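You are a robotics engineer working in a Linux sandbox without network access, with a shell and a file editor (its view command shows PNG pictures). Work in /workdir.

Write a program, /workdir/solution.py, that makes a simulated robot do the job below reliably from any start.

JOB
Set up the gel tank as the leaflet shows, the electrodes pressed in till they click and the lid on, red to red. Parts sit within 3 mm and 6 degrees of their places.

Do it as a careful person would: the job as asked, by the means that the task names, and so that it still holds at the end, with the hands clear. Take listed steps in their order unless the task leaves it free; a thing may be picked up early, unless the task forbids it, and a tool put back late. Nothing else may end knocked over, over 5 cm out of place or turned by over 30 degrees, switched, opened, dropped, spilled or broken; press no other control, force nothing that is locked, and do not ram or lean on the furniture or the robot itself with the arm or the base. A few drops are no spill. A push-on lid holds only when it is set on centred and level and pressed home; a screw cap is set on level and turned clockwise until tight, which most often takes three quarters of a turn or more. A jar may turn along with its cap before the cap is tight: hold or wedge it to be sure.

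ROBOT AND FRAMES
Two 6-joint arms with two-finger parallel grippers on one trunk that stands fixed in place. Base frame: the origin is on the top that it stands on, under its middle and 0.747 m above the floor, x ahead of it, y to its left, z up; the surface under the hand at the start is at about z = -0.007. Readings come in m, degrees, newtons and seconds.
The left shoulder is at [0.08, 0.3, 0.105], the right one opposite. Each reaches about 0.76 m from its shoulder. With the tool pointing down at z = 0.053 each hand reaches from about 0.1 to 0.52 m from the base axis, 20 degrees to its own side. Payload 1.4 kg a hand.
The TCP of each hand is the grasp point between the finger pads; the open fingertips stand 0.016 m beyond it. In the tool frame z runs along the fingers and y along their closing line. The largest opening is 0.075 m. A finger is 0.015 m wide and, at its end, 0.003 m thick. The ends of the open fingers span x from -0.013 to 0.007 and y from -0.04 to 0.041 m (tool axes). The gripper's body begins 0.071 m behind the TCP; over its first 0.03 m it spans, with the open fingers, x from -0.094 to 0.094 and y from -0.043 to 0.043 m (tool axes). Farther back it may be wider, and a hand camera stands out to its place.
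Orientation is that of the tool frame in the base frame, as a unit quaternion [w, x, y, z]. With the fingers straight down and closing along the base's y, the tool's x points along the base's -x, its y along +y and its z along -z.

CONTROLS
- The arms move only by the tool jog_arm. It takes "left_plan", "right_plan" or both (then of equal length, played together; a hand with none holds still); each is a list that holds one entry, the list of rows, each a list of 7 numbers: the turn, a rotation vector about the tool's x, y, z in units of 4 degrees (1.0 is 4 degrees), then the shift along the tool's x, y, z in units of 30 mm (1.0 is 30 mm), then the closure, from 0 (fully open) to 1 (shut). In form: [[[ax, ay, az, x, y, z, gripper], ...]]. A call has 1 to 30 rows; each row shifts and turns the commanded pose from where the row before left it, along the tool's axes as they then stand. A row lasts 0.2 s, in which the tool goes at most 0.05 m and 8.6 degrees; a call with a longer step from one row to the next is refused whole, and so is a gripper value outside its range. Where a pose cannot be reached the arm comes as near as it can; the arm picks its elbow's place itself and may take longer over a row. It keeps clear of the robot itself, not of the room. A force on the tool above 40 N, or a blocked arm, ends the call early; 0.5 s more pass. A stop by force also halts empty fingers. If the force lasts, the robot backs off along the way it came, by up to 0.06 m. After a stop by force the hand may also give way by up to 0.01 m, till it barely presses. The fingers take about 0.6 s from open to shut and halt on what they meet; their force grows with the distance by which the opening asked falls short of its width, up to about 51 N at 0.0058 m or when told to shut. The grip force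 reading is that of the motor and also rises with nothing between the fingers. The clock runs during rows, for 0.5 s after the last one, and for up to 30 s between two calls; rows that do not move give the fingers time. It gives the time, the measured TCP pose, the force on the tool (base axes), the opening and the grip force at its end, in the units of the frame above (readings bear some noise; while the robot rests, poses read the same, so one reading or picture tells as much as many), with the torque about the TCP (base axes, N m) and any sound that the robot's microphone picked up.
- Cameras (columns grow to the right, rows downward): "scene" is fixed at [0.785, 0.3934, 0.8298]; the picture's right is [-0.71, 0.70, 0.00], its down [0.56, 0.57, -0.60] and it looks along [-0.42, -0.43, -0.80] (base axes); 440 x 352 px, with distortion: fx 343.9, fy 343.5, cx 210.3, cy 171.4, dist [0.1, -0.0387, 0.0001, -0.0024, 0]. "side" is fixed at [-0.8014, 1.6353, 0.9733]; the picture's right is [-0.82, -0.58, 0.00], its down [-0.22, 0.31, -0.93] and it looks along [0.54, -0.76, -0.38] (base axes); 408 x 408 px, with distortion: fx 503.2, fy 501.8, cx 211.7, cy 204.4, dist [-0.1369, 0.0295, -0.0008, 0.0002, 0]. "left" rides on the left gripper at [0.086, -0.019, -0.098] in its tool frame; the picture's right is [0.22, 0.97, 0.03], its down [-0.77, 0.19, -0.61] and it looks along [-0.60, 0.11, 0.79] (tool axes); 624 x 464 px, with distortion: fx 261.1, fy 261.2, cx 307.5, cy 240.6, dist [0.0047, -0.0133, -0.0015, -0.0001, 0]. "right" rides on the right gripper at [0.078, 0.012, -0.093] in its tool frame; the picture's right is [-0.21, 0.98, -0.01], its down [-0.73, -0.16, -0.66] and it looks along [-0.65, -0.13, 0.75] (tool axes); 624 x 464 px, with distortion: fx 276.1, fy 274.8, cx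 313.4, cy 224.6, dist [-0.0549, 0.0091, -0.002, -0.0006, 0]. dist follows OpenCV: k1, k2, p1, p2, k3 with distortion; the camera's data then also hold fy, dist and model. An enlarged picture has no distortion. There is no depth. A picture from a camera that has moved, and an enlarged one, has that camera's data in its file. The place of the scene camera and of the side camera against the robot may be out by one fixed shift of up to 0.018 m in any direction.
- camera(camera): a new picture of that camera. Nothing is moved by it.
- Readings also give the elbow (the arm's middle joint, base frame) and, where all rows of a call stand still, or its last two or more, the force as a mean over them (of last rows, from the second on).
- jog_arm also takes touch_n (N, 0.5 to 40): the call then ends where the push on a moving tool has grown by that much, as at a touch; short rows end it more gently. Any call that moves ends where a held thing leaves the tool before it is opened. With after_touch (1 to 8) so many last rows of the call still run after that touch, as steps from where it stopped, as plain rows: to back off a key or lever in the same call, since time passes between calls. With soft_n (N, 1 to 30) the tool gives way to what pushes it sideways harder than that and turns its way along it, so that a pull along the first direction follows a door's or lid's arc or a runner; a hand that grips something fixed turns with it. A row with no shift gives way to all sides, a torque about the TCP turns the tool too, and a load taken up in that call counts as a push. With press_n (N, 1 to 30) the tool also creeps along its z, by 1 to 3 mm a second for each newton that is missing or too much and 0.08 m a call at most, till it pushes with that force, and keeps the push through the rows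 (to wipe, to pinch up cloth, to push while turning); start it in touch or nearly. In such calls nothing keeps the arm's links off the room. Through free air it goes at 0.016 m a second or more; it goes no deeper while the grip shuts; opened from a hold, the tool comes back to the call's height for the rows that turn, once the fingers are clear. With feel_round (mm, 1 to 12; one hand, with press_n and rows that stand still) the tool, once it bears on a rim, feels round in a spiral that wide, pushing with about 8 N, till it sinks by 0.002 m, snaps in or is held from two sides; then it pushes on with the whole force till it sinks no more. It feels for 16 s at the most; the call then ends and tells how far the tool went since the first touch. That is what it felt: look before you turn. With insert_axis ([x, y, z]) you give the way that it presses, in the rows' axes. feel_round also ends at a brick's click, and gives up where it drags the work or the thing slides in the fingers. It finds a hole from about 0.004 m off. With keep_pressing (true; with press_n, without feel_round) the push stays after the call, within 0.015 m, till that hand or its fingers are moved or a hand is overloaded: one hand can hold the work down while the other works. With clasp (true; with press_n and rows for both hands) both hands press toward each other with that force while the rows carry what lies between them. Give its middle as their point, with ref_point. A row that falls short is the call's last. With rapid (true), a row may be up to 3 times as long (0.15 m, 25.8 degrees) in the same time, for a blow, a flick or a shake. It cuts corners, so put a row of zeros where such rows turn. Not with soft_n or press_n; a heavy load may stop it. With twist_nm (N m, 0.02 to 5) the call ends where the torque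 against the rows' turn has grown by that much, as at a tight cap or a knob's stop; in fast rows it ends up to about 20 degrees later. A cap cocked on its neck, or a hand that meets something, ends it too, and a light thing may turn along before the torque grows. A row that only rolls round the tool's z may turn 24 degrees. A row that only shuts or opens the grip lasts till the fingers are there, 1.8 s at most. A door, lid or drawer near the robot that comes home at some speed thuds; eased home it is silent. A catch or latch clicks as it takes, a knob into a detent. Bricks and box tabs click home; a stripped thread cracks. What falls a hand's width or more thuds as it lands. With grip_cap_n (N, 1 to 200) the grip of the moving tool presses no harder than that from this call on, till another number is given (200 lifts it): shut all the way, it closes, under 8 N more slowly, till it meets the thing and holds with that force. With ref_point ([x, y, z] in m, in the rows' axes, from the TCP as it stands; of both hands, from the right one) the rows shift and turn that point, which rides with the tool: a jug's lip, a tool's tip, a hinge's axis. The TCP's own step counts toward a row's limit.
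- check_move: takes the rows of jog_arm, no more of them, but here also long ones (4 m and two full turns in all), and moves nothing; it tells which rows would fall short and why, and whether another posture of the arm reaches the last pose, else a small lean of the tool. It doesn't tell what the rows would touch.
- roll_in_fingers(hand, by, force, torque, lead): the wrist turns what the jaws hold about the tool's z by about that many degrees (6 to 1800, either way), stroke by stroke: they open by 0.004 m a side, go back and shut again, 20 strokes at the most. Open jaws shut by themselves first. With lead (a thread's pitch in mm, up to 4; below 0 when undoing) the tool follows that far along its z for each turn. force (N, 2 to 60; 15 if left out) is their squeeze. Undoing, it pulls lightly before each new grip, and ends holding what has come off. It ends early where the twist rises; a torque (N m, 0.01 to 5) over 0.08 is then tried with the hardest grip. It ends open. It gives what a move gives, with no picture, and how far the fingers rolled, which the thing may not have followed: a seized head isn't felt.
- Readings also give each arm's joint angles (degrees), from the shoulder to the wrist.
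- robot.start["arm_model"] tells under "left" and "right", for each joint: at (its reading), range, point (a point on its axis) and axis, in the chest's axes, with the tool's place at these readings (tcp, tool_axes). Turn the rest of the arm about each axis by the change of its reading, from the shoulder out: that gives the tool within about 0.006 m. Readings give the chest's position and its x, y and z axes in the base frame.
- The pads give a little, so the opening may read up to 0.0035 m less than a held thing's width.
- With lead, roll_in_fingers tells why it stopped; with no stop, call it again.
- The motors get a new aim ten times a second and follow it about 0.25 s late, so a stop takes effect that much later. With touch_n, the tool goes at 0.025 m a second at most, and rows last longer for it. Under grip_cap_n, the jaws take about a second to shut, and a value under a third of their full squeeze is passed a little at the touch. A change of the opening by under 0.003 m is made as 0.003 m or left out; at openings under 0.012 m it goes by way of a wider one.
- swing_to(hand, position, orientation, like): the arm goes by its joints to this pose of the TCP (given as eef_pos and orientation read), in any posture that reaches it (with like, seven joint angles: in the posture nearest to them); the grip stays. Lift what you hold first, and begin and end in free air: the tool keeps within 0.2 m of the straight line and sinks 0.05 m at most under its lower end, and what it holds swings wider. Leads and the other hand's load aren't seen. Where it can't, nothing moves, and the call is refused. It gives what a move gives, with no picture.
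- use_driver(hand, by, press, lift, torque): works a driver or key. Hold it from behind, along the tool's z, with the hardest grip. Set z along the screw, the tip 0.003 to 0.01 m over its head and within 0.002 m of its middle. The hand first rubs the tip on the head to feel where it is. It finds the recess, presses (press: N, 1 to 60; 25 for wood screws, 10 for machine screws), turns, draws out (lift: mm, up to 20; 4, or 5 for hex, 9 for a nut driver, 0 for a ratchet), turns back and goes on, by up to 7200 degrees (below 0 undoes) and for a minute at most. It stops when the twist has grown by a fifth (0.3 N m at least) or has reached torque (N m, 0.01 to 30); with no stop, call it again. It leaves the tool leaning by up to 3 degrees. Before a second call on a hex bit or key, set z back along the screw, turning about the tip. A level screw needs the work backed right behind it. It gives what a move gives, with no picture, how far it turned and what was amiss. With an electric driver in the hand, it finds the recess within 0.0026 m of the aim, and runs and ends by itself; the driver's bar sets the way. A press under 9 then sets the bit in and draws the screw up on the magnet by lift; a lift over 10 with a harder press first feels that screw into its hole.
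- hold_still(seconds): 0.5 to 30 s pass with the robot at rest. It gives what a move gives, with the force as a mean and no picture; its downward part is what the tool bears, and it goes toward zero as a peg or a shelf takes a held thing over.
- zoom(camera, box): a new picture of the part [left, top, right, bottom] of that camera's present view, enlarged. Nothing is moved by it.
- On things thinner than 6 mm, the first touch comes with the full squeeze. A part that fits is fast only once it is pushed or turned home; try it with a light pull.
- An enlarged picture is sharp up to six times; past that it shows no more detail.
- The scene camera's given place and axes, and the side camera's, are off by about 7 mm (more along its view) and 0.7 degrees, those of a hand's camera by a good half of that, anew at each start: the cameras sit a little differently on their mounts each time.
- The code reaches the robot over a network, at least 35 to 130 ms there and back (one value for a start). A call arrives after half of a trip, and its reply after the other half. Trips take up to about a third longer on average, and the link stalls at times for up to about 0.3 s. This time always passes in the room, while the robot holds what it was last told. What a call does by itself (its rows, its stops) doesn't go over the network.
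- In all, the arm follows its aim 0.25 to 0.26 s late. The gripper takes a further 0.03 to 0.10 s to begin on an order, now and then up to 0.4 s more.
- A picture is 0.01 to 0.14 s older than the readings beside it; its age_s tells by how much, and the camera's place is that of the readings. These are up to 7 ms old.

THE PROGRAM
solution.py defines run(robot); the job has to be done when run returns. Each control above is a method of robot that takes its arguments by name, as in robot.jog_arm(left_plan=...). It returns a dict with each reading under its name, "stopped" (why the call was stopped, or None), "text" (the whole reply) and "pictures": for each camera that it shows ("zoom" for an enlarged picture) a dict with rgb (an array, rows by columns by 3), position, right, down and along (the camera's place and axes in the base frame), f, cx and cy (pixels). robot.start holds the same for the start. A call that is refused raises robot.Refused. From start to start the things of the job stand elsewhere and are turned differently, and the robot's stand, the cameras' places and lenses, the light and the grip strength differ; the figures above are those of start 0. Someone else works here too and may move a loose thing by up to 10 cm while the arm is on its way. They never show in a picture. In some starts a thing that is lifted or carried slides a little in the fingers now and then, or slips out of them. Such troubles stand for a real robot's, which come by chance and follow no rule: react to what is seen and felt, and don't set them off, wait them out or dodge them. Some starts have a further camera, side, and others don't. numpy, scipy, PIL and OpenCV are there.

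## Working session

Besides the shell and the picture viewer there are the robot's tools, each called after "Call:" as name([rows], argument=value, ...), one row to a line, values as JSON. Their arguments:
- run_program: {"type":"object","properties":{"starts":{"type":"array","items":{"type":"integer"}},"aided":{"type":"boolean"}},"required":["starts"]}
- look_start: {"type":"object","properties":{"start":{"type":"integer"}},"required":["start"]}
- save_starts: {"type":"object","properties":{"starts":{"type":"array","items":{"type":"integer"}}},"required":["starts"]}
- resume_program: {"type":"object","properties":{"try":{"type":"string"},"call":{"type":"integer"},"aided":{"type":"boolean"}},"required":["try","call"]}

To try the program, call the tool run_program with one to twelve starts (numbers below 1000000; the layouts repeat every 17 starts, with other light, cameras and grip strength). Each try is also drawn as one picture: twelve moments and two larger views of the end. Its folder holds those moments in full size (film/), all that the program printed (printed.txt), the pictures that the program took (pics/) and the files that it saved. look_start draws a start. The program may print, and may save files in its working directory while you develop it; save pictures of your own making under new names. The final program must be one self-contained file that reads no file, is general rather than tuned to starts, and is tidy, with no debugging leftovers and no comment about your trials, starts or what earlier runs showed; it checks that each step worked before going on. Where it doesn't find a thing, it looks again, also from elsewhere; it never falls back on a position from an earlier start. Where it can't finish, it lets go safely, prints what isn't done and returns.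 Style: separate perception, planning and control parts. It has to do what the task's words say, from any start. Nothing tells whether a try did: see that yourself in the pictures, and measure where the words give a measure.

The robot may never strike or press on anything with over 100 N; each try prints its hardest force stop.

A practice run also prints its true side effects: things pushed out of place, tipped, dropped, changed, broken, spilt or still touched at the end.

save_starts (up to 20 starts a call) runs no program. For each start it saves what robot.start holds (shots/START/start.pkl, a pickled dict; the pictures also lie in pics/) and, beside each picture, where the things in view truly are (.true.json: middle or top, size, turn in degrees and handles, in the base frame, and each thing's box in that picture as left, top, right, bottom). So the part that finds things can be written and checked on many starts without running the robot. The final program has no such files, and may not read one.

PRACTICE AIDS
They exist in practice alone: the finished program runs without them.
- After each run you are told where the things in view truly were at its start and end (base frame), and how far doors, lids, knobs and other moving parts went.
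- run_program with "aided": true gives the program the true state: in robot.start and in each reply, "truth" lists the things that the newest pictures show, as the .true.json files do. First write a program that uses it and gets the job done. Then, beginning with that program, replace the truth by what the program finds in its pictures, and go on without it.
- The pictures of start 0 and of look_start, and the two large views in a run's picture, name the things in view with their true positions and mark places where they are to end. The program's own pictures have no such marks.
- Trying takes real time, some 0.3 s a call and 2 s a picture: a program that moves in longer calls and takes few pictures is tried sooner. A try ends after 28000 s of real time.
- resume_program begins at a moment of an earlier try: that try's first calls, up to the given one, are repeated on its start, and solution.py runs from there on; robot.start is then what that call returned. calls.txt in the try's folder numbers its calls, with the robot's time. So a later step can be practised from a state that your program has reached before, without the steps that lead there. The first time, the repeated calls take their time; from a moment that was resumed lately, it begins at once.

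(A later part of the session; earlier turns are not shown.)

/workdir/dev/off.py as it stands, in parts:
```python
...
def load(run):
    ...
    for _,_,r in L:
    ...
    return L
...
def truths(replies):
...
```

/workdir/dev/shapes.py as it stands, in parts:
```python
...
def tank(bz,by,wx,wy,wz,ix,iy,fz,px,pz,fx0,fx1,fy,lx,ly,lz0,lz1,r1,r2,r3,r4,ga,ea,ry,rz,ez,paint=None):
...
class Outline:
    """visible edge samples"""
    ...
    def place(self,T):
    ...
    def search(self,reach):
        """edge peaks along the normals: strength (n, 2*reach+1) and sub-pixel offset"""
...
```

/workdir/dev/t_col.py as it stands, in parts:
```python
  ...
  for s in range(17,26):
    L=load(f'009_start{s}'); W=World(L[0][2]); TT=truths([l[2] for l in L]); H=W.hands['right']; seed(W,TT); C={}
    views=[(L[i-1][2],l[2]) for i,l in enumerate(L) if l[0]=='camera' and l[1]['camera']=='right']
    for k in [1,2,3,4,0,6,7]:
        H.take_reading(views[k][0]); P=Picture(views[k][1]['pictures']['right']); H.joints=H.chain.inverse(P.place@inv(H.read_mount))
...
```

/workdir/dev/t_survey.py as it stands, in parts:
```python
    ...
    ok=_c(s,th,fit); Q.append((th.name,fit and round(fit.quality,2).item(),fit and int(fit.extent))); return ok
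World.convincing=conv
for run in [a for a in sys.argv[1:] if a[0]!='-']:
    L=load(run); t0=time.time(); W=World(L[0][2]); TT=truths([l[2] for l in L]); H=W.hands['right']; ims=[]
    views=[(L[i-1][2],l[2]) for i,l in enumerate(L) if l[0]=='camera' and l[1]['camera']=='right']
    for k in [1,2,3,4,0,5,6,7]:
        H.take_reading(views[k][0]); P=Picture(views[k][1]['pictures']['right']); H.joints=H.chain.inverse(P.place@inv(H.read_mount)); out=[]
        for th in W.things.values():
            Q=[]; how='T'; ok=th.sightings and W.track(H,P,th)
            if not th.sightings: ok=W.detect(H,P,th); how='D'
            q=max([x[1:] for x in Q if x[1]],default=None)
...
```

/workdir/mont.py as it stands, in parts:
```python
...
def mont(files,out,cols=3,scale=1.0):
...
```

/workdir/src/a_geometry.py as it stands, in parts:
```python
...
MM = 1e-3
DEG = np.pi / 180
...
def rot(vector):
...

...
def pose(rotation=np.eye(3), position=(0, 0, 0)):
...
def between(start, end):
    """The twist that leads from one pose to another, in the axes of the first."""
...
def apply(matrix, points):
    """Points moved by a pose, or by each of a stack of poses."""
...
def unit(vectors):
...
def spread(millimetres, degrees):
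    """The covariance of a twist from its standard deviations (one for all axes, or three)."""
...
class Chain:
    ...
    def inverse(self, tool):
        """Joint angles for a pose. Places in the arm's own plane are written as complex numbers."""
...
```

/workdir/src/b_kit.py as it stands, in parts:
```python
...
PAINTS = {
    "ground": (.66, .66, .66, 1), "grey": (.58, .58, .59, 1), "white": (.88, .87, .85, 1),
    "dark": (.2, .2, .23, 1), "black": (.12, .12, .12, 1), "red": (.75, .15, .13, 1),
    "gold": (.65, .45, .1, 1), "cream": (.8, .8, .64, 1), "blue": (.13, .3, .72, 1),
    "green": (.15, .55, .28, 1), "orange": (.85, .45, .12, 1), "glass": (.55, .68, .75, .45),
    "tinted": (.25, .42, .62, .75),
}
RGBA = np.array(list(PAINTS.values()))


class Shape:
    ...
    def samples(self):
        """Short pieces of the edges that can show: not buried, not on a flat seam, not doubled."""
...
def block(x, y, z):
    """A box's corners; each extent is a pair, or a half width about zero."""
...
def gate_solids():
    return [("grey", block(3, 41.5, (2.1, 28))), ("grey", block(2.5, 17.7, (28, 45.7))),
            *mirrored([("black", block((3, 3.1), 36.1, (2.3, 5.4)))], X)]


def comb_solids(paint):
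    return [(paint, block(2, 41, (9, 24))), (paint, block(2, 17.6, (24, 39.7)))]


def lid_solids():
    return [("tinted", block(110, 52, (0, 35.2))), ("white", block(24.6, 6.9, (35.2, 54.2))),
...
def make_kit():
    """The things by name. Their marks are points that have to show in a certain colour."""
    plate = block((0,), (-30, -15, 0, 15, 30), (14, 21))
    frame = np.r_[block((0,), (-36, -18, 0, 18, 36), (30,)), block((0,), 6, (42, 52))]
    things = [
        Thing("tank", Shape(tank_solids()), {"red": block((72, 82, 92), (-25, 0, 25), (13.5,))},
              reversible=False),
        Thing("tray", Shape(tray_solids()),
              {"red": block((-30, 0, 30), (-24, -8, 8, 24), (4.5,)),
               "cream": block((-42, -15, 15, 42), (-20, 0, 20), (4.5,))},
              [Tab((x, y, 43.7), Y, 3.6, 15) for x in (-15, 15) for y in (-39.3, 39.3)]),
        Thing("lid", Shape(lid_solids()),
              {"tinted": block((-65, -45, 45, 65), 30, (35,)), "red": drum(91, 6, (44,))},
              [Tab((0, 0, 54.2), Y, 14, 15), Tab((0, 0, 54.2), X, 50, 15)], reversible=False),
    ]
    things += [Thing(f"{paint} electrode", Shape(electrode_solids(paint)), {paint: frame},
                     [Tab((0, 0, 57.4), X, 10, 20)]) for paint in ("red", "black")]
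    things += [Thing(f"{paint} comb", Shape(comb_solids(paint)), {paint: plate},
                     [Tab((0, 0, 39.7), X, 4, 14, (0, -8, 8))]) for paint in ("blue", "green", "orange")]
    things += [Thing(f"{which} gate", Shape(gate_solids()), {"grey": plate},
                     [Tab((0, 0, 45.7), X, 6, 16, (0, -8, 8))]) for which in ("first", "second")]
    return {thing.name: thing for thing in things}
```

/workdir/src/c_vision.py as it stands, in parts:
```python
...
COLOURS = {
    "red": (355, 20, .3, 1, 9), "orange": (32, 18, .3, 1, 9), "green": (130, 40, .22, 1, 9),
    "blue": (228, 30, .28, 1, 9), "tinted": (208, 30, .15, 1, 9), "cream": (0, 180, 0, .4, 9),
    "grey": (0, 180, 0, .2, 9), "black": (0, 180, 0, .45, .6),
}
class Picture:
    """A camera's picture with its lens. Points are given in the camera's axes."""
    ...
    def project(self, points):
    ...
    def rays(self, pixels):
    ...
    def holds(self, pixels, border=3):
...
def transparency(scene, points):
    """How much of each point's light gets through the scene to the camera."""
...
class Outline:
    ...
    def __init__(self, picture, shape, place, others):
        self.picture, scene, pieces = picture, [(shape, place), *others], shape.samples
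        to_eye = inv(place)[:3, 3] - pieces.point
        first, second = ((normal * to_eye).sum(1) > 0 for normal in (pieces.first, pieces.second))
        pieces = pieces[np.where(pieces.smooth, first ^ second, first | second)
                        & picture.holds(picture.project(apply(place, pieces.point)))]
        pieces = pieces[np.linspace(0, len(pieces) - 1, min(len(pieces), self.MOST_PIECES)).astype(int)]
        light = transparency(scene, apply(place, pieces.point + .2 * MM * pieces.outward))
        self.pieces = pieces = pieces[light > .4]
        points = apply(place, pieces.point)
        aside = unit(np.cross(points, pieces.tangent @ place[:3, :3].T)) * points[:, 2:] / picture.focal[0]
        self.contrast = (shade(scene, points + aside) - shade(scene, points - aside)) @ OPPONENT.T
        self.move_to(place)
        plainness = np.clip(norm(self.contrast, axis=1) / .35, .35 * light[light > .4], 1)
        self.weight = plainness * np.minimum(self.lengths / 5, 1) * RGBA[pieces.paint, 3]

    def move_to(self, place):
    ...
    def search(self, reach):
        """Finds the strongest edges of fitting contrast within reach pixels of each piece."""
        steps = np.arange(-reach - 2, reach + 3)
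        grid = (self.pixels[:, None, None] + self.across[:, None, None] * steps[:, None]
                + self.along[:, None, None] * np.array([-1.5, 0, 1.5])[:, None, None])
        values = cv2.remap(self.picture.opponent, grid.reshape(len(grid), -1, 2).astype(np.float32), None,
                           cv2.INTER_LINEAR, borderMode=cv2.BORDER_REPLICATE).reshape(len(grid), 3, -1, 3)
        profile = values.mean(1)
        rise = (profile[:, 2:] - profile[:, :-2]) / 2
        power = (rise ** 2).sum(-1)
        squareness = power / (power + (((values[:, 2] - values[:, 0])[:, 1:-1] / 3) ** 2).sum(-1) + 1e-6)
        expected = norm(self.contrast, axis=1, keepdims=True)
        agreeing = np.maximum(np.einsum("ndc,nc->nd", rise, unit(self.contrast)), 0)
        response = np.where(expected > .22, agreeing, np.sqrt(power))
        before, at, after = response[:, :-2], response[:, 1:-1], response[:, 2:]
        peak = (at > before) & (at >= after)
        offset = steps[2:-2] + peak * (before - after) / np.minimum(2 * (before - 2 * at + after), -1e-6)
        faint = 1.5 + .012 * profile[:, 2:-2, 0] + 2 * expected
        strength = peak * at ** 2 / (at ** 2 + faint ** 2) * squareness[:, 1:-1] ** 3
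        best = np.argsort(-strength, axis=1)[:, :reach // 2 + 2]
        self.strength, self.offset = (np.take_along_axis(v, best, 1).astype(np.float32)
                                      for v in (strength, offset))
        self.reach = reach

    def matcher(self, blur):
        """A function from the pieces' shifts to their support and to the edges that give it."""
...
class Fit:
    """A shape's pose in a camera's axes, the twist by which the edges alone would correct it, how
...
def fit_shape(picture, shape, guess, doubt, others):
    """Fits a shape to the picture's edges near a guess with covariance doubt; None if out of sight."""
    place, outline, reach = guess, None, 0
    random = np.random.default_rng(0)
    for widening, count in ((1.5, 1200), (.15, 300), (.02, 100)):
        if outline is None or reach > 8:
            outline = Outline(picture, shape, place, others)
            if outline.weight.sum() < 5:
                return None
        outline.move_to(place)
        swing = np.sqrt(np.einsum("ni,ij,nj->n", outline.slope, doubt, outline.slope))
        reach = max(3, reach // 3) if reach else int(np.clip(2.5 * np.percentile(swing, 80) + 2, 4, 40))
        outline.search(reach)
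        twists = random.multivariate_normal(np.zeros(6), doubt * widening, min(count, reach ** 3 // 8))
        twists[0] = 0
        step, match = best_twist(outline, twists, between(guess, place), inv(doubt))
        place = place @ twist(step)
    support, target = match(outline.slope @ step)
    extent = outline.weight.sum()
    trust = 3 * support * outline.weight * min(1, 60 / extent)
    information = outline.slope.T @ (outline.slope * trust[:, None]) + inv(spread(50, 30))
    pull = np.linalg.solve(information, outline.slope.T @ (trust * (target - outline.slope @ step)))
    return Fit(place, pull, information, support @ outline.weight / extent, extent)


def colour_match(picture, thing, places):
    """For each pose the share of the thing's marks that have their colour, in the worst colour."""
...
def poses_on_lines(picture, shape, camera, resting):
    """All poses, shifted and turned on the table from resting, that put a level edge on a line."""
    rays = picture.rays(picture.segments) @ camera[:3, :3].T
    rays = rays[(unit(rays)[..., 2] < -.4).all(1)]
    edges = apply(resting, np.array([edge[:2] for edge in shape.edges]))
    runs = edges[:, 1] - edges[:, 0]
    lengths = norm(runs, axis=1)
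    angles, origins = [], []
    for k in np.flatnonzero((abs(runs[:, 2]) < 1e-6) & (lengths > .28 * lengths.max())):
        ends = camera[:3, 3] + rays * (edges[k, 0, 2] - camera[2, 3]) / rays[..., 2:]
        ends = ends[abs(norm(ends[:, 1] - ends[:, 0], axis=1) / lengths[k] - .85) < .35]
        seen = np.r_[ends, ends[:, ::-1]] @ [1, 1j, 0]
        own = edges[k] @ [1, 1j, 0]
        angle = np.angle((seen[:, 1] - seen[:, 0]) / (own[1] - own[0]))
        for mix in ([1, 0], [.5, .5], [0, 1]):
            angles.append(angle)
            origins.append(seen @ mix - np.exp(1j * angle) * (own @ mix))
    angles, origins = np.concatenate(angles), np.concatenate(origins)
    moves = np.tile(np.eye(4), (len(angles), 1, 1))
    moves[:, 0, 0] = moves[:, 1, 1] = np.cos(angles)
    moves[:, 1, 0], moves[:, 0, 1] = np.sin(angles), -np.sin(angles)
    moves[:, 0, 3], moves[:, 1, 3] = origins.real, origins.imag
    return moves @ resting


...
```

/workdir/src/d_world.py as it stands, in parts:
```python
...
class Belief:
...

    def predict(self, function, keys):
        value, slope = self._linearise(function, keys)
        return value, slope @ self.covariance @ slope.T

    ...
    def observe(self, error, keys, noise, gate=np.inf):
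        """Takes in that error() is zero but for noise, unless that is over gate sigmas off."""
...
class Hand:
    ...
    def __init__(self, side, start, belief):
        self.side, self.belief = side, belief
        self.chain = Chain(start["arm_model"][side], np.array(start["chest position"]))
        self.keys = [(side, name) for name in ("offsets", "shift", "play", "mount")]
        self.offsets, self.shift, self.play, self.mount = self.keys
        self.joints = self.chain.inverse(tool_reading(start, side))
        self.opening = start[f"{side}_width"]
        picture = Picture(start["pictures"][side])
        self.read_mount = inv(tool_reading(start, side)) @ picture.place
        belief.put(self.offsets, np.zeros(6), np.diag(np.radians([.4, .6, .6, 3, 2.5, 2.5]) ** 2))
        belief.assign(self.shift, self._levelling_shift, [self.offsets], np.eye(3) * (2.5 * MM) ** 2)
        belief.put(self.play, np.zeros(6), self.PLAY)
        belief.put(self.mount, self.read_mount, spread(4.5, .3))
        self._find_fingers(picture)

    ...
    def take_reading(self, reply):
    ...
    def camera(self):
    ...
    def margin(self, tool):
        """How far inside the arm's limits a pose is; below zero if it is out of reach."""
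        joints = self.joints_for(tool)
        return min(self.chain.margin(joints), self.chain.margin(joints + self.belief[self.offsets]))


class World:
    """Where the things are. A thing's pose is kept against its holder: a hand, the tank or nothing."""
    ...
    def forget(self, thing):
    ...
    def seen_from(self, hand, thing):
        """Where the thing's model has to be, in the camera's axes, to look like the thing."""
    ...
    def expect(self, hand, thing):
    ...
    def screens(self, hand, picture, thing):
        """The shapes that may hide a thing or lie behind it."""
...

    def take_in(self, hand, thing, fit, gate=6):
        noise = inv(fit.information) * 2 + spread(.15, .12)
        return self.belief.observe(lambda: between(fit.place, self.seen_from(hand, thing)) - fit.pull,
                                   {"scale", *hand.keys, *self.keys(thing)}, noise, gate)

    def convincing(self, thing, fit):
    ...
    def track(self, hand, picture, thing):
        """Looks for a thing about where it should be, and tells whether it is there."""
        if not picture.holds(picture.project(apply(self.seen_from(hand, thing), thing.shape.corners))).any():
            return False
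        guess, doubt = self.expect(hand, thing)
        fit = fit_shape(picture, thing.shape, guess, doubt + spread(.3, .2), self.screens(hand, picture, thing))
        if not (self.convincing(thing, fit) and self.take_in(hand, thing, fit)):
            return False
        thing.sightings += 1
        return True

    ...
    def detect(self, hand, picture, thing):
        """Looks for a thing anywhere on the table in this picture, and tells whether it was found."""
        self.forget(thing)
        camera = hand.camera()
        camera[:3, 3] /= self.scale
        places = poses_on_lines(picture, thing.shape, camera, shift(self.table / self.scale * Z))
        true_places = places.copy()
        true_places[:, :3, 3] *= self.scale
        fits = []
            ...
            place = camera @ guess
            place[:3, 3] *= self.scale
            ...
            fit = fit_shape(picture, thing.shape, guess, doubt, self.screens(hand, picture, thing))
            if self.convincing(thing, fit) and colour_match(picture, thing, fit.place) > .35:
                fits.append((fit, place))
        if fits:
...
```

```bash
cd /workdir && export OMP_NUM_THREADS=1 && cat > dev/sub.py <<'EOF'
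def sub(path,*pairs):
    s=open(path).read()
    for a,b in zip(pairs[::2],pairs[1::2]):
        assert s.count(a)==1,(s.count(a),a)
        s=s.replace(a,b)
    open(path,'w').write(s)
EOF
python3 - <<'EOF'
exec(open('dev/sub.py').read())
sub('src/b_kit.py','''def comb_solids(paint):
    return [(paint, block(2, 41, (9, 24))), (paint, block(2, 17.6, (24, 39.7)))]''','''def comb_solids(paint):
    pitch = 68 / TEETH[paint]
    teeth = [(paint, block(.8, (y + .17 * pitch, y + .83 * pitch), (0, 9)))
             for y in np.arange(TEETH[paint]) * pitch - 34]
    return [(paint, block(2, 41, (9, 24))), (paint, block(2, 17.6, (24, 39.7))), *teeth]''',
'RGBA = np.array(list(PAINTS.values()))\n','RGBA = np.array(list(PAINTS.values()))\nTEETH = {"blue": 6, "green": 8, "orange": 12}\n',
'for paint in ("blue", "green", "orange")]','for paint in TEETH]',
'("grey", block(2.5, 17.7, (28, 45.7)))','("grey", block(3, 17.7, (28, 45.4)))')
sub('src/c_vision.py','''    "red": (355, 20, .3, 1, 9), "orange": (32, 18, .3, 1, 9), "green": (130, 40, .22, 1, 9),
    "blue": (228, 30, .28, 1, 9), "tinted": (208, 30, .15, 1, 9), "cream": (0, 180, 0, .4, 9),
    "grey": (0, 180, 0, .2, 9), "black": (0, 180, 0, .45, .6),''','''    "red": (0, 22, .25, 1, 9), "orange": (31, 17, .3, 1, 9), "green": (125, 40, .25, 1, 9),
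    "blue": (222, 28, .28, 1, 9), "tinted": (208, 25, .12, .6, 9), "cream": (0, 180, 0, .3, 9),
    "grey": (0, 180, 0, .16, 9), "black": (0, 180, 0, .5, .6),''',
'rays = rays[(unit(rays)[..., 2] < -.4).all(1)]','rays = rays[(unit(rays)[..., 2] < -.5).all(1)]')
sub('src/d_world.py','''            if self.convincing(thing, fit) and colour_match(picture, thing, fit.place) > .35:
                fits.append''','''            if self.convincing(thing, fit) and self.exposure(hand, picture, thing) > .6 \\
                    and colour_match(picture, thing, fit.place) > .35:
                fits.append''',
'''    def take_in(self''','''    def exposure(self, hand, picture, thing):
        """The share of a thing that should show in a picture."""
        points = apply(self.seen_from(hand, thing), thing.shape.samples.point[::5])
        light = transparency(self.screens(hand, picture, thing), points)
        return np.mean(picture.holds(picture.project(points)) & (light > .4))

    def take_in(self''',
'''        if not picture.holds(picture.project(apply(self.seen_from(hand, thing), thing.shape.corners))).any():
            return False''','''        if self.exposure(hand, picture, thing) < .2:
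            return False''',
'''        return min(self.chain.margin(joints), self.chain.margin(joints + self.belief[self.offsets]))''',
'''        offsets, doubt = self.belief[self.offsets], 2 * self.belief.deviation(self.offsets)
        return min(self.chain.margin(joints + off) for off in (0, offsets - doubt, offsets + doubt))''',
'''    def predict(self''','''    def deviation(self, key):
        return np.sqrt(np.diag(self.covariance)[self.slots[key]])

    def predict(self''',
'[.4, .6, .6, 3, 2.5, 2.5]','[.5, .4, .6, 3.5, 2.5, 2.5]')
sub('dev/t_survey.py',"            if not th.sightings:","            if th.sightings==1 and not ok and W.exposure(H,P,th)>.7: W.forget(th)\n            if not th.sightings:",'[1,2,3,4,0,5,6,7]','[1,2,3,4,0,6,7]')
EOF
python3 dev/t_survey.py 009_start{17..25}
```

```text
009_start17 5s scale 0.931/0.936 dq [-0.1  0.1 -0.2 -6.7 -0.6 -1.2] b [-28.4  -0.8   4.8]
    tank3:1,3,-1,0 tray3:-1,0,4,0 lid3:1,3,1,1 red e2:0,4,1,0 black1:0,5,1,0 blue 4:3,2,-1,0 green1:2,2,0,-0 first1:-90,-21,-1,-14 secon4:3,2,-2,-0
009_start18 5s scale 0.961/0.955 dq [ 0.   0.   0.  -0.2 -0.8  0.7] b [-1.1 -2.9  0.7]
    tank2:-1,-0,-2,1 tray5:-1,-1,-1,-0 lid1:-1,2,-1,1 red e2:-2,1,-0,-0 black1:-2,2,-0,0 blue 2:0,-3,-1,1 orang1:1,-3,-2,1 first1:-72,281,-1,63 secon5:2,-1,-1,1
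009_start19 5s scale 0.958/0.955 dq [ 0.   0.3 -0.   1.1  0.4 -0.2] b [4.5 1.1 1.3]
    tank4:-0,1,-3,-1 tray7:1,-1,-3,-1 lid3:2,2,-1,0 red e2:1,2,0,-1 black2:1,3,1,-1 blue 3:-1,-0,-0,-1 orang1:-3,441,-4,-1 first2:-129,176,-4,1 secon2:-0,-1,-2,-1
009_start20 7s scale 0.998/1.000 dq [-0.   0.   0.   4.4  0.5 -2.4] b [18.8  3.2 -3.1]
    tank5:1,1,-3,-0 tray1:1,-1,2,1 red e2:-5,66,2,-0 blue 4:1,-1,-1,-0 orang2:1,-2,-2,-0 first3:2,-1,-2,0
009_start21 5s scale 0.986/0.986 dq [-0.1  0.1 -0.2 -1.1  1.  -0.9] b [-5.3  3.9  0.3]
    tank3:3,1,-3,-1 tray6:1,-2,-2,-0 lid4:6,1,-2,-0 red e2:5,2,-0,-1 black2:5,2,1,-1 blue 3:-0,-1,-3,-1 first3:-1,-1,-2,-1 secon3:-1,-1,-1,-1
009_start22 5s scale 0.949/0.945 dq [ 0.1  0.  -0.3  5.3 -0.3  2.9] b [20.6 -3.2 -5.5]
    tank5:2,2,-4,-1 tray3:2,1,-3,-1 lid3:4,4,-1,0 red e2:2,4,-1,1 black2:2,5,-1,-0 blue 3:1,-1,-4,-0 orang2:9,0,-2,-1 first5:3,-1,-4,1 secon2:-214,289,-2,53
009_start23 5s scale 0.974/0.973 dq [-0.2  0.3 -0.1  1.2  3.7 -4. ] b [ 5.5 14.3  0.6]
    tank2:4,4,-0,-1 tray7:2,-3,-2,-2 lid3:10,1,1,-1 red e2:9,4,3,-2 black1:10,5,3,-1 blue 4:-2,2,0,-1 orang2:-1,2,0,-1 first1:328,211,-2,86 secon1:-121,365,-2,-4
009_start24 5s scale 0.970/0.968 dq [ 0.1  0.1 -0.2  2.9 -0.3  2.2] b [11.  -2.5 -2.7]
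    tank3:1,1,-1,0 tray7:1,0,-2,0 red e2:-1,1,2,-0 black1:-0,1,3,0 blue 4:1,-0,-1,-0 green4:1,-0,-0,0 orang4:1,-0,-1,0 first7:1,-0,-1,0 secon3:1,-0,-2,-0
009_start25 5s scale 0.961/0.959 dq [ 0.1 -0.2 -0.   0.2  0.6  1.3] b [ 0.7  0.3 -1.3]
    tank4:0,1,-3,-0 tray6:1,-1,-2,-0 lid2:2,1,-0,0 red e2:1,2,-1,0 black2:1,3,-0,-0 blue 2:0,-1,-2,-0 orang2:-1,-0,1,-0 first5:-0,-2,-2,0 secon2:1,-3,-3,-0
```

```bash
cd /workdir && export OMP_NUM_THREADS=1 && python3 - <<'EOF'
exec(open('dev/sub.py').read())
sub('dev/t_survey.py',"World.convincing=conv\n","""World.convincing=conv
_t=World.take_in
def take(s,h,th,fit,gate=6):
    g,d=s.expect(h,th); e=between(fit.place,g)-fit.pull; S=d+inv(fit.information)*2+spread(.15,.12); ok=_t(s,h,th,fit,gate); u=[1e3]*3+[57.3]*3
    if V and not ok: print('      gate',th.name,'%.1f'%np.sqrt(e@inv(S)@e),(e*u).round(1),(np.sqrt(np.diag(S))*u).round(1),'pull',(fit.pull*u).round(1))
    return ok
World.take_in=take
""")
EOF
python3 dev/t_survey.py -v 009_start21 009_start23
```

```text
1 tank D0.61/166; tray D0.67/102; lid D0.64/81; red e D0.68/112; black D0.75/114; blue  d0.59/7; green D0.55/72; orang d0.23/73; first d0.45/13; secon d0.45/13
2 tank T0.49/128; tray t0.42/20; lid T0.55/36; red e T0.71/73; black T0.7/80; blue  D0.62/88; green d0.41/75; orang d0.33/82; first D0.57/30 !308; secon d0.51/16
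3 tank T0.45/166; tray T0.47/43; lid T0.71/50; blue  T0.51/52; green d0.33/52; orang D0.53/50; first d0.89/36; secon d0.89/36
4 tray T0.61/123; blue  T0.77/50; orang t0.38/34; first D0.78/15; secon D0.97/8
0 tray T0.68/147; lid T0.76/34; first T0.85/72; secon T0.85/73
6 tray T0.63/77; first T0.68/75; secon T0.74/64
7 tray T0.57/102; blue  t0.36/42; green d0.4/64; orang d0.4/59; secon t0.46/28
009_start21 6s scale 0.986/0.986 dq [-0.1  0.1 -0.2 -1.1  1.  -0.9] b [-5.3  3.9  0.3]
    tank3:3,1,-3,-1 tray6:1,-2,-2,-0 lid4:6,1,-2,-0 red e2:5,2,-0,-1 black2:5,2,1,-1 blue 3:-0,-1,-3,-1 first3:-1,-1,-2,-1 secon3:-1,-1,-1,-1
1 tank d0.09/38; tray D0.68/119 !24; lid D0.69/99 !22; red e D0.73/126 !21; black d0.92/14; blue  d0.33/21; green d0.26/37; first D0.71/16 !397; secon D0.58/36 !385
2 tank D0.52/154; tray T0.72/70; lid T0.74/39; red e T0.74/106; black D0.84/15 !12; blue  D0.45/70; green d0.39/92; orang d0.41/117; secon t0.16/8
3 tank T0.54/188; tray T0.69/87; lid T0.75/31; blue  T0.56/68; green d0.34/58; orang D0.49/65
4 tray T0.6/84; blue  T0.66/40; orang T0.68/27
0 tray T0.73/160; first D0.69/14 !391
6 tray T0.71/99; first t0.06/19
7 tank t0.33/147; tray T0.74/98; blue  T0.7/55; green d0.39/63; orang t0.42/54; first t0.27/23
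009_start23 5s scale 0.974/0.973 dq [-0.2  0.3 -0.1  1.2  3.7 -4. ] b [ 5.5 14.3  0.6]
    tank2:4,4,-0,-1 tray7:2,-3,-2,-2 lid3:10,1,1,-1 red e2:9,4,3,-2 black1:10,5,3,-1 blue 4:-2,2,0,-1 orang2:-1,2,0,-1 first1:328,211,-2,86 secon1:-121,365,-2,-4
```

```bash
cd /workdir && export OMP_NUM_THREADS=1 && cat >> dev/off.py <<'EOF'
def crop_fit(P,shape,T,others=(),size=460,label=''):
    o=Outline(P,shape,T,others); o.search(3); s,_=o.matcher(.8)(np.zeros(len(o.weight)))
    lo=np.maximum(o.pixels.min(0)-6,0).astype(int); hi=np.minimum(o.pixels.max(0)+6,P.size).astype(int); z=size/(hi-lo).max()
    im=cv2.resize(P.rgb[lo[1]:hi[1],lo[0]:hi[0],::-1],None,fx=z,fy=z,interpolation=cv2.INTER_CUBIC)
    for u,a,v,w in zip(o.pixels,o.along,s,o.weight):
        p=(u-lo+.5)*z-.5; a=a*(.5+3*w); cv2.line(im,tuple(((p-a)*16).astype(int)),tuple(((p+a)*16).astype(int)),(0,255,255) if v>.3 else (255,0,255),1,cv2.LINE_AA,4)
    cv2.putText(im,label+' %.2f/%d'%(s@o.weight/o.weight.sum(),o.weight.sum()),(3,15),0,.5,(0,0,255),2)
    return im
EOF
cat > tmp/t.py <<'EOF'
exec(open('dev/off.py').read())
_f=fit_shape; ims=[]
def fit_shape(P,sh,g,d,o):
    r=_f(P,sh,g,d,o)
    if r: B.append((r.quality,sh,r,o))
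    return r
B=[]
for run,ks in (('009_start21',[1,2,3,7]),('009_start23',[2,3])):
    L=load(run); W=World(L[0][2]); H=W.hands['right']
    views=[(L[i-1][2],l[2]) for i,l in enumerate(L) if l[0]=='camera' and l[1]['camera']=='right']
    for k in ks:
        H.take_reading(views[k][0]); P=Picture(views[k][1]['pictures']['right'])
        W.track(H,P,W.tank) if W.tank.sightings else W.detect(H,P,W.tank)
        for n in('green comb','first gate'):
            B=[]; W.detect(H,P,W.things[n]); W.forget(W.things[n])
            if B: q,sh,r,o=max(B,key=lambda b:b[0]); ims.append(crop_fit(P,sh,r.place,o,label=str(k)))
mont(ims,'tmp/a.png',4)
EOF
python3 tmp/t.py
```

```text
(no output)
```

View /workdir/tmp/a.png

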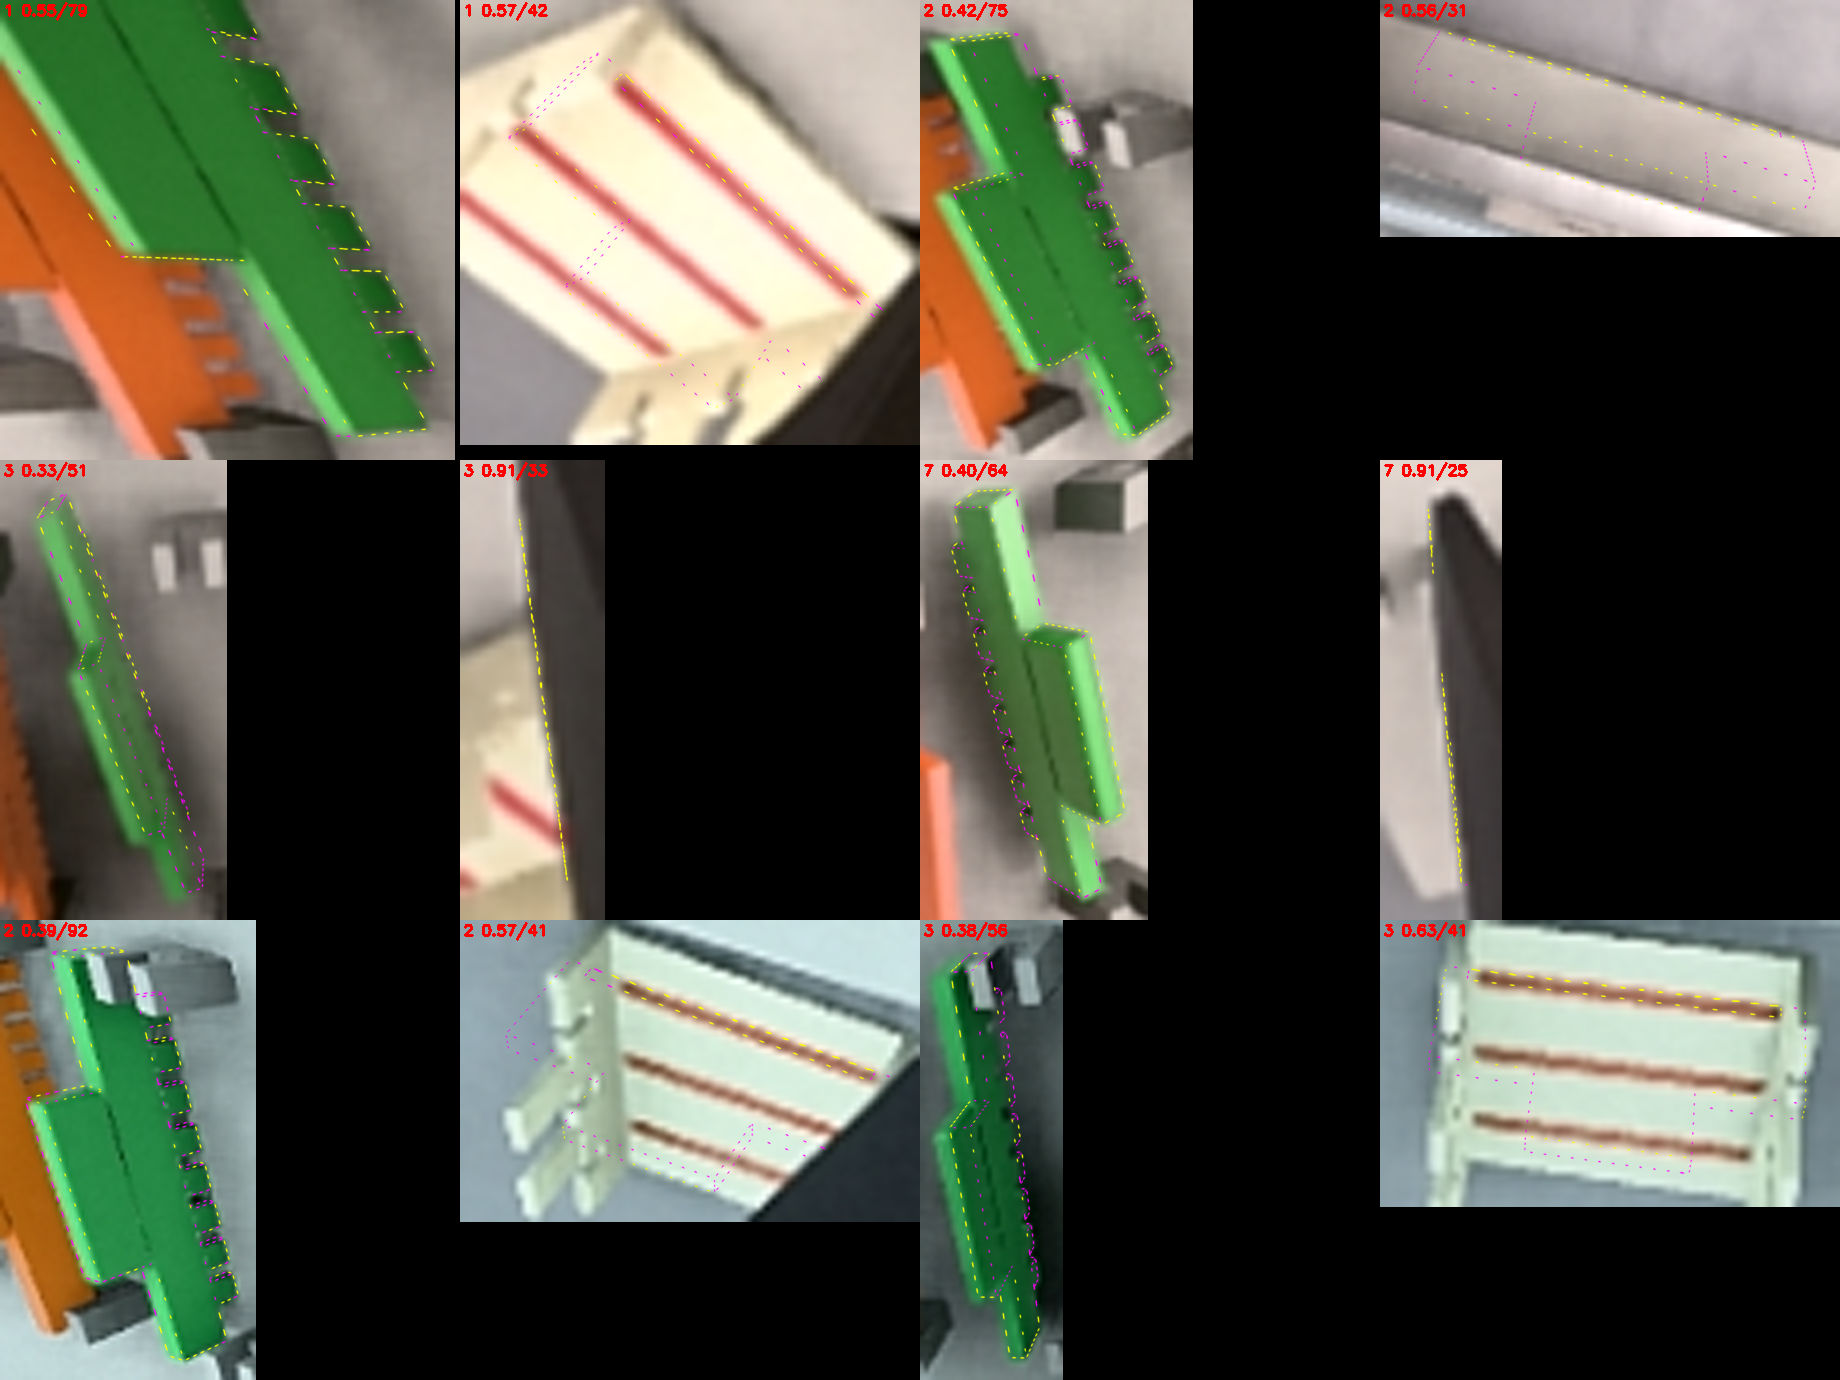

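```bash
cd /workdir && export OMP_NUM_THREADS=1 && python3 - <<'EOF'
exec(open('dev/sub.py').read())
sub('src/c_vision.py','''        pieces = pieces[np.where(pieces.smooth, first ^ second, first | second)
                        & picture.holds(picture.project(apply(place, pieces.point)))]
        pieces = pieces[np.linspace(0, len(pieces) - 1, min(len(pieces), self.MOST_PIECES)).astype(int)]
        light = transparency(scene, apply(place, pieces.point + .2 * MM * pieces.outward))
        self.pieces = pieces = pieces[light > .4]
''','''        chosen = np.flatnonzero(np.where(pieces.smooth, first ^ second, first | second)
                                & picture.holds(picture.project(apply(place, pieces.point))))
        chosen = chosen[np.linspace(0, len(chosen) - 1, min(len(chosen), self.MOST_PIECES)).astype(int)]
        light = transparency(scene, apply(place, (pieces.point + .2 * MM * pieces.outward)[chosen]))
        chosen, light = chosen[light > .4], light[light > .4]
        self.pieces = pieces = pieces[chosen]
''','''        plainness = np.clip(norm(self.contrast, axis=1) / .35, .35 * light[light > .4], 1)
        self.weight = plainness * np.minimum(self.lengths / 5, 1) * RGBA[pieces.paint, 3]
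''','''        opacity = RGBA[pieces.paint, 3]
        least = (.35 + .4 * ((first ^ second)[chosen] & (opacity > .5))) * light
        plainness = np.clip(norm(self.contrast, axis=1) / .35, least, 1)
        self.weight = plainness * np.minimum(self.lengths / 5, 1) * opacity
        # Shade and glare can undo a moderate difference in brightness, but hardly one in colour.
        self.contrast[:, 0] -= np.clip(self.contrast[:, 0], -.35, .35)
''','np.where(expected > .22,','np.where(expected > .17,',
'''    return Fit(place, pull, information, support @ outline.weight / extent, extent)''',
'''    ways = outline.across.T * outline.weight
    weakest_way = np.linalg.eigvals(inv(ways @ outline.across + np.eye(2)) @ (ways * support) @ outline.across)
    quality = (support @ outline.weight / extent + weakest_way.real.min()) / 2
    return Fit(place, pull, information, quality, extent)''')
EOF
cat > dev/t_stats.py <<'EOF'
exec(open('dev/off.py').read())
def seed(W,TT):
    for th in W.things.values():
        ts=TT.get('gate' if 'gate' in th.name else th.name); t=ts[-1 if 'second' in th.name else 0]
        W.belief.put(th,pose(rot(Z*t['yaw']*DEG),np.r_[t['centre'][:2],t['centre'][2]-t['size'][2]/2]),spread(.5,(.2+t['tilt'],.2+t['tilt'],.4))); th.sightings=1
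import copy
_c=World.convincing; T={};F={}
def conv(s,th,fit):
    if not fit: return False
    k=th.name.split()[-1]
    if MODE=='T':
        T.setdefault(k,[]).append((fit.quality,fit.extent,s.exposure(H,P,th))); return fit.quality>.33+3/fit.extent
    pl=H.camera()@pose(fit.place[:3,:3],fit.place[:3,3]*s.scale)
    if min(norm(pl[:2,3]-t['centre'][:2]) for t in TT['gate' if k=='gate' else th.name])>.008 and s.exposure(H,P,th)>.6 and colour_match(P,th,fit.place)>.35: F.setdefault(k,[]).append((round(fit.quality,2).item(),int(fit.extent)))
    return False
World.convincing=conv
for s in range(17,26):
    L=load(f'009_start{s}'); W=World(L[0][2]); TT=truths([l[2] for l in L]); H=W.hands['right']; seed(W,TT)
    views=[(L[i-1][2],l[2]) for i,l in enumerate(L) if l[0]=='camera' and l[1]['camera']=='right']
    for k in [2,1,3,4,0,6,7]:
        H.take_reading(views[k][0]); P=Picture(views[k][1]['pictures']['right']); H.joints=H.chain.inverse(P.place@inv(H.read_mount)); MODE='T'
        if k==2:
            T0=W.place(W.tank); W.detect(H,P,W.tank); W.belief.observe(lambda:between(T0,W.place(W.tank)),[W.tank],spread(.4,.3))
        for th in W.things.values(): W.track(H,P,th)
        MODE='F'; m,c=dict(W.belief.mean),W.belief.covariance.copy()
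        for th in W.things.values():
            for o in W.things.values(): o.sightings=int(o is W.tank)
            W.detect(H,P,th); W.belief.mean,W.belief.covariance=dict(m),c.copy()
        for o in W.things.values(): o.sightings=1
for k,v in T.items():
    v=np.array(v); v=v[v[:,2]>.6]; print(k,len(v),np.percentile(v[:,0],[2,10,25,50,90]).round(2),np.percentile(v[:,1],[10,50,90]).round(0),'false',sorted(F.get(k,[]))[::-1][:9])
EOF
python3 dev/t_stats.py
```

```text
tank 68 [0.26 0.44 0.47 0.52 0.57] [133. 148. 189.] false [(0.35, 191), (0.27, 146), (0.21, 189), (0.15, 178), (0.13, 194), (0.12, 168)]
tray 36 [0.35 0.43 0.48 0.5  0.58] [107. 163. 209.] false [(0.54, 187), (0.54, 184), (0.53, 187), (0.53, 186), (0.49, 103), (0.41, 182), (0.39, 209), (0.39, 157), (0.38, 227)]
lid 13 [0.55 0.57 0.58 0.59 0.63] [ 68.  89. 115.] false []
electrode 32 [0.52 0.54 0.58 0.62 0.67] [ 85. 104. 129.] false [(0.44, 61), (0.42, 43), (0.42, 42), (0.41, 74), (0.39, 46), (0.38, 90), (0.37, 83), (0.37, 36), (0.37, 36)]
comb 92 [0.25 0.31 0.35 0.42 0.5 ] [46. 65. 90.] false [(0.43, 86), (0.4, 115), (0.39, 114), (0.39, 46), (0.38, 49), (0.38, 49), (0.38, 39), (0.37, 51), (0.37, 33)]
gate 92 [0.27 0.33 0.41 0.48 0.67] [34. 53. 87.] false [(0.45, 48), (0.45, 48), (0.44, 77), (0.44, 77), (0.44, 64), (0.44, 64), (0.44, 60), (0.44, 60), (0.43, 71)]
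```

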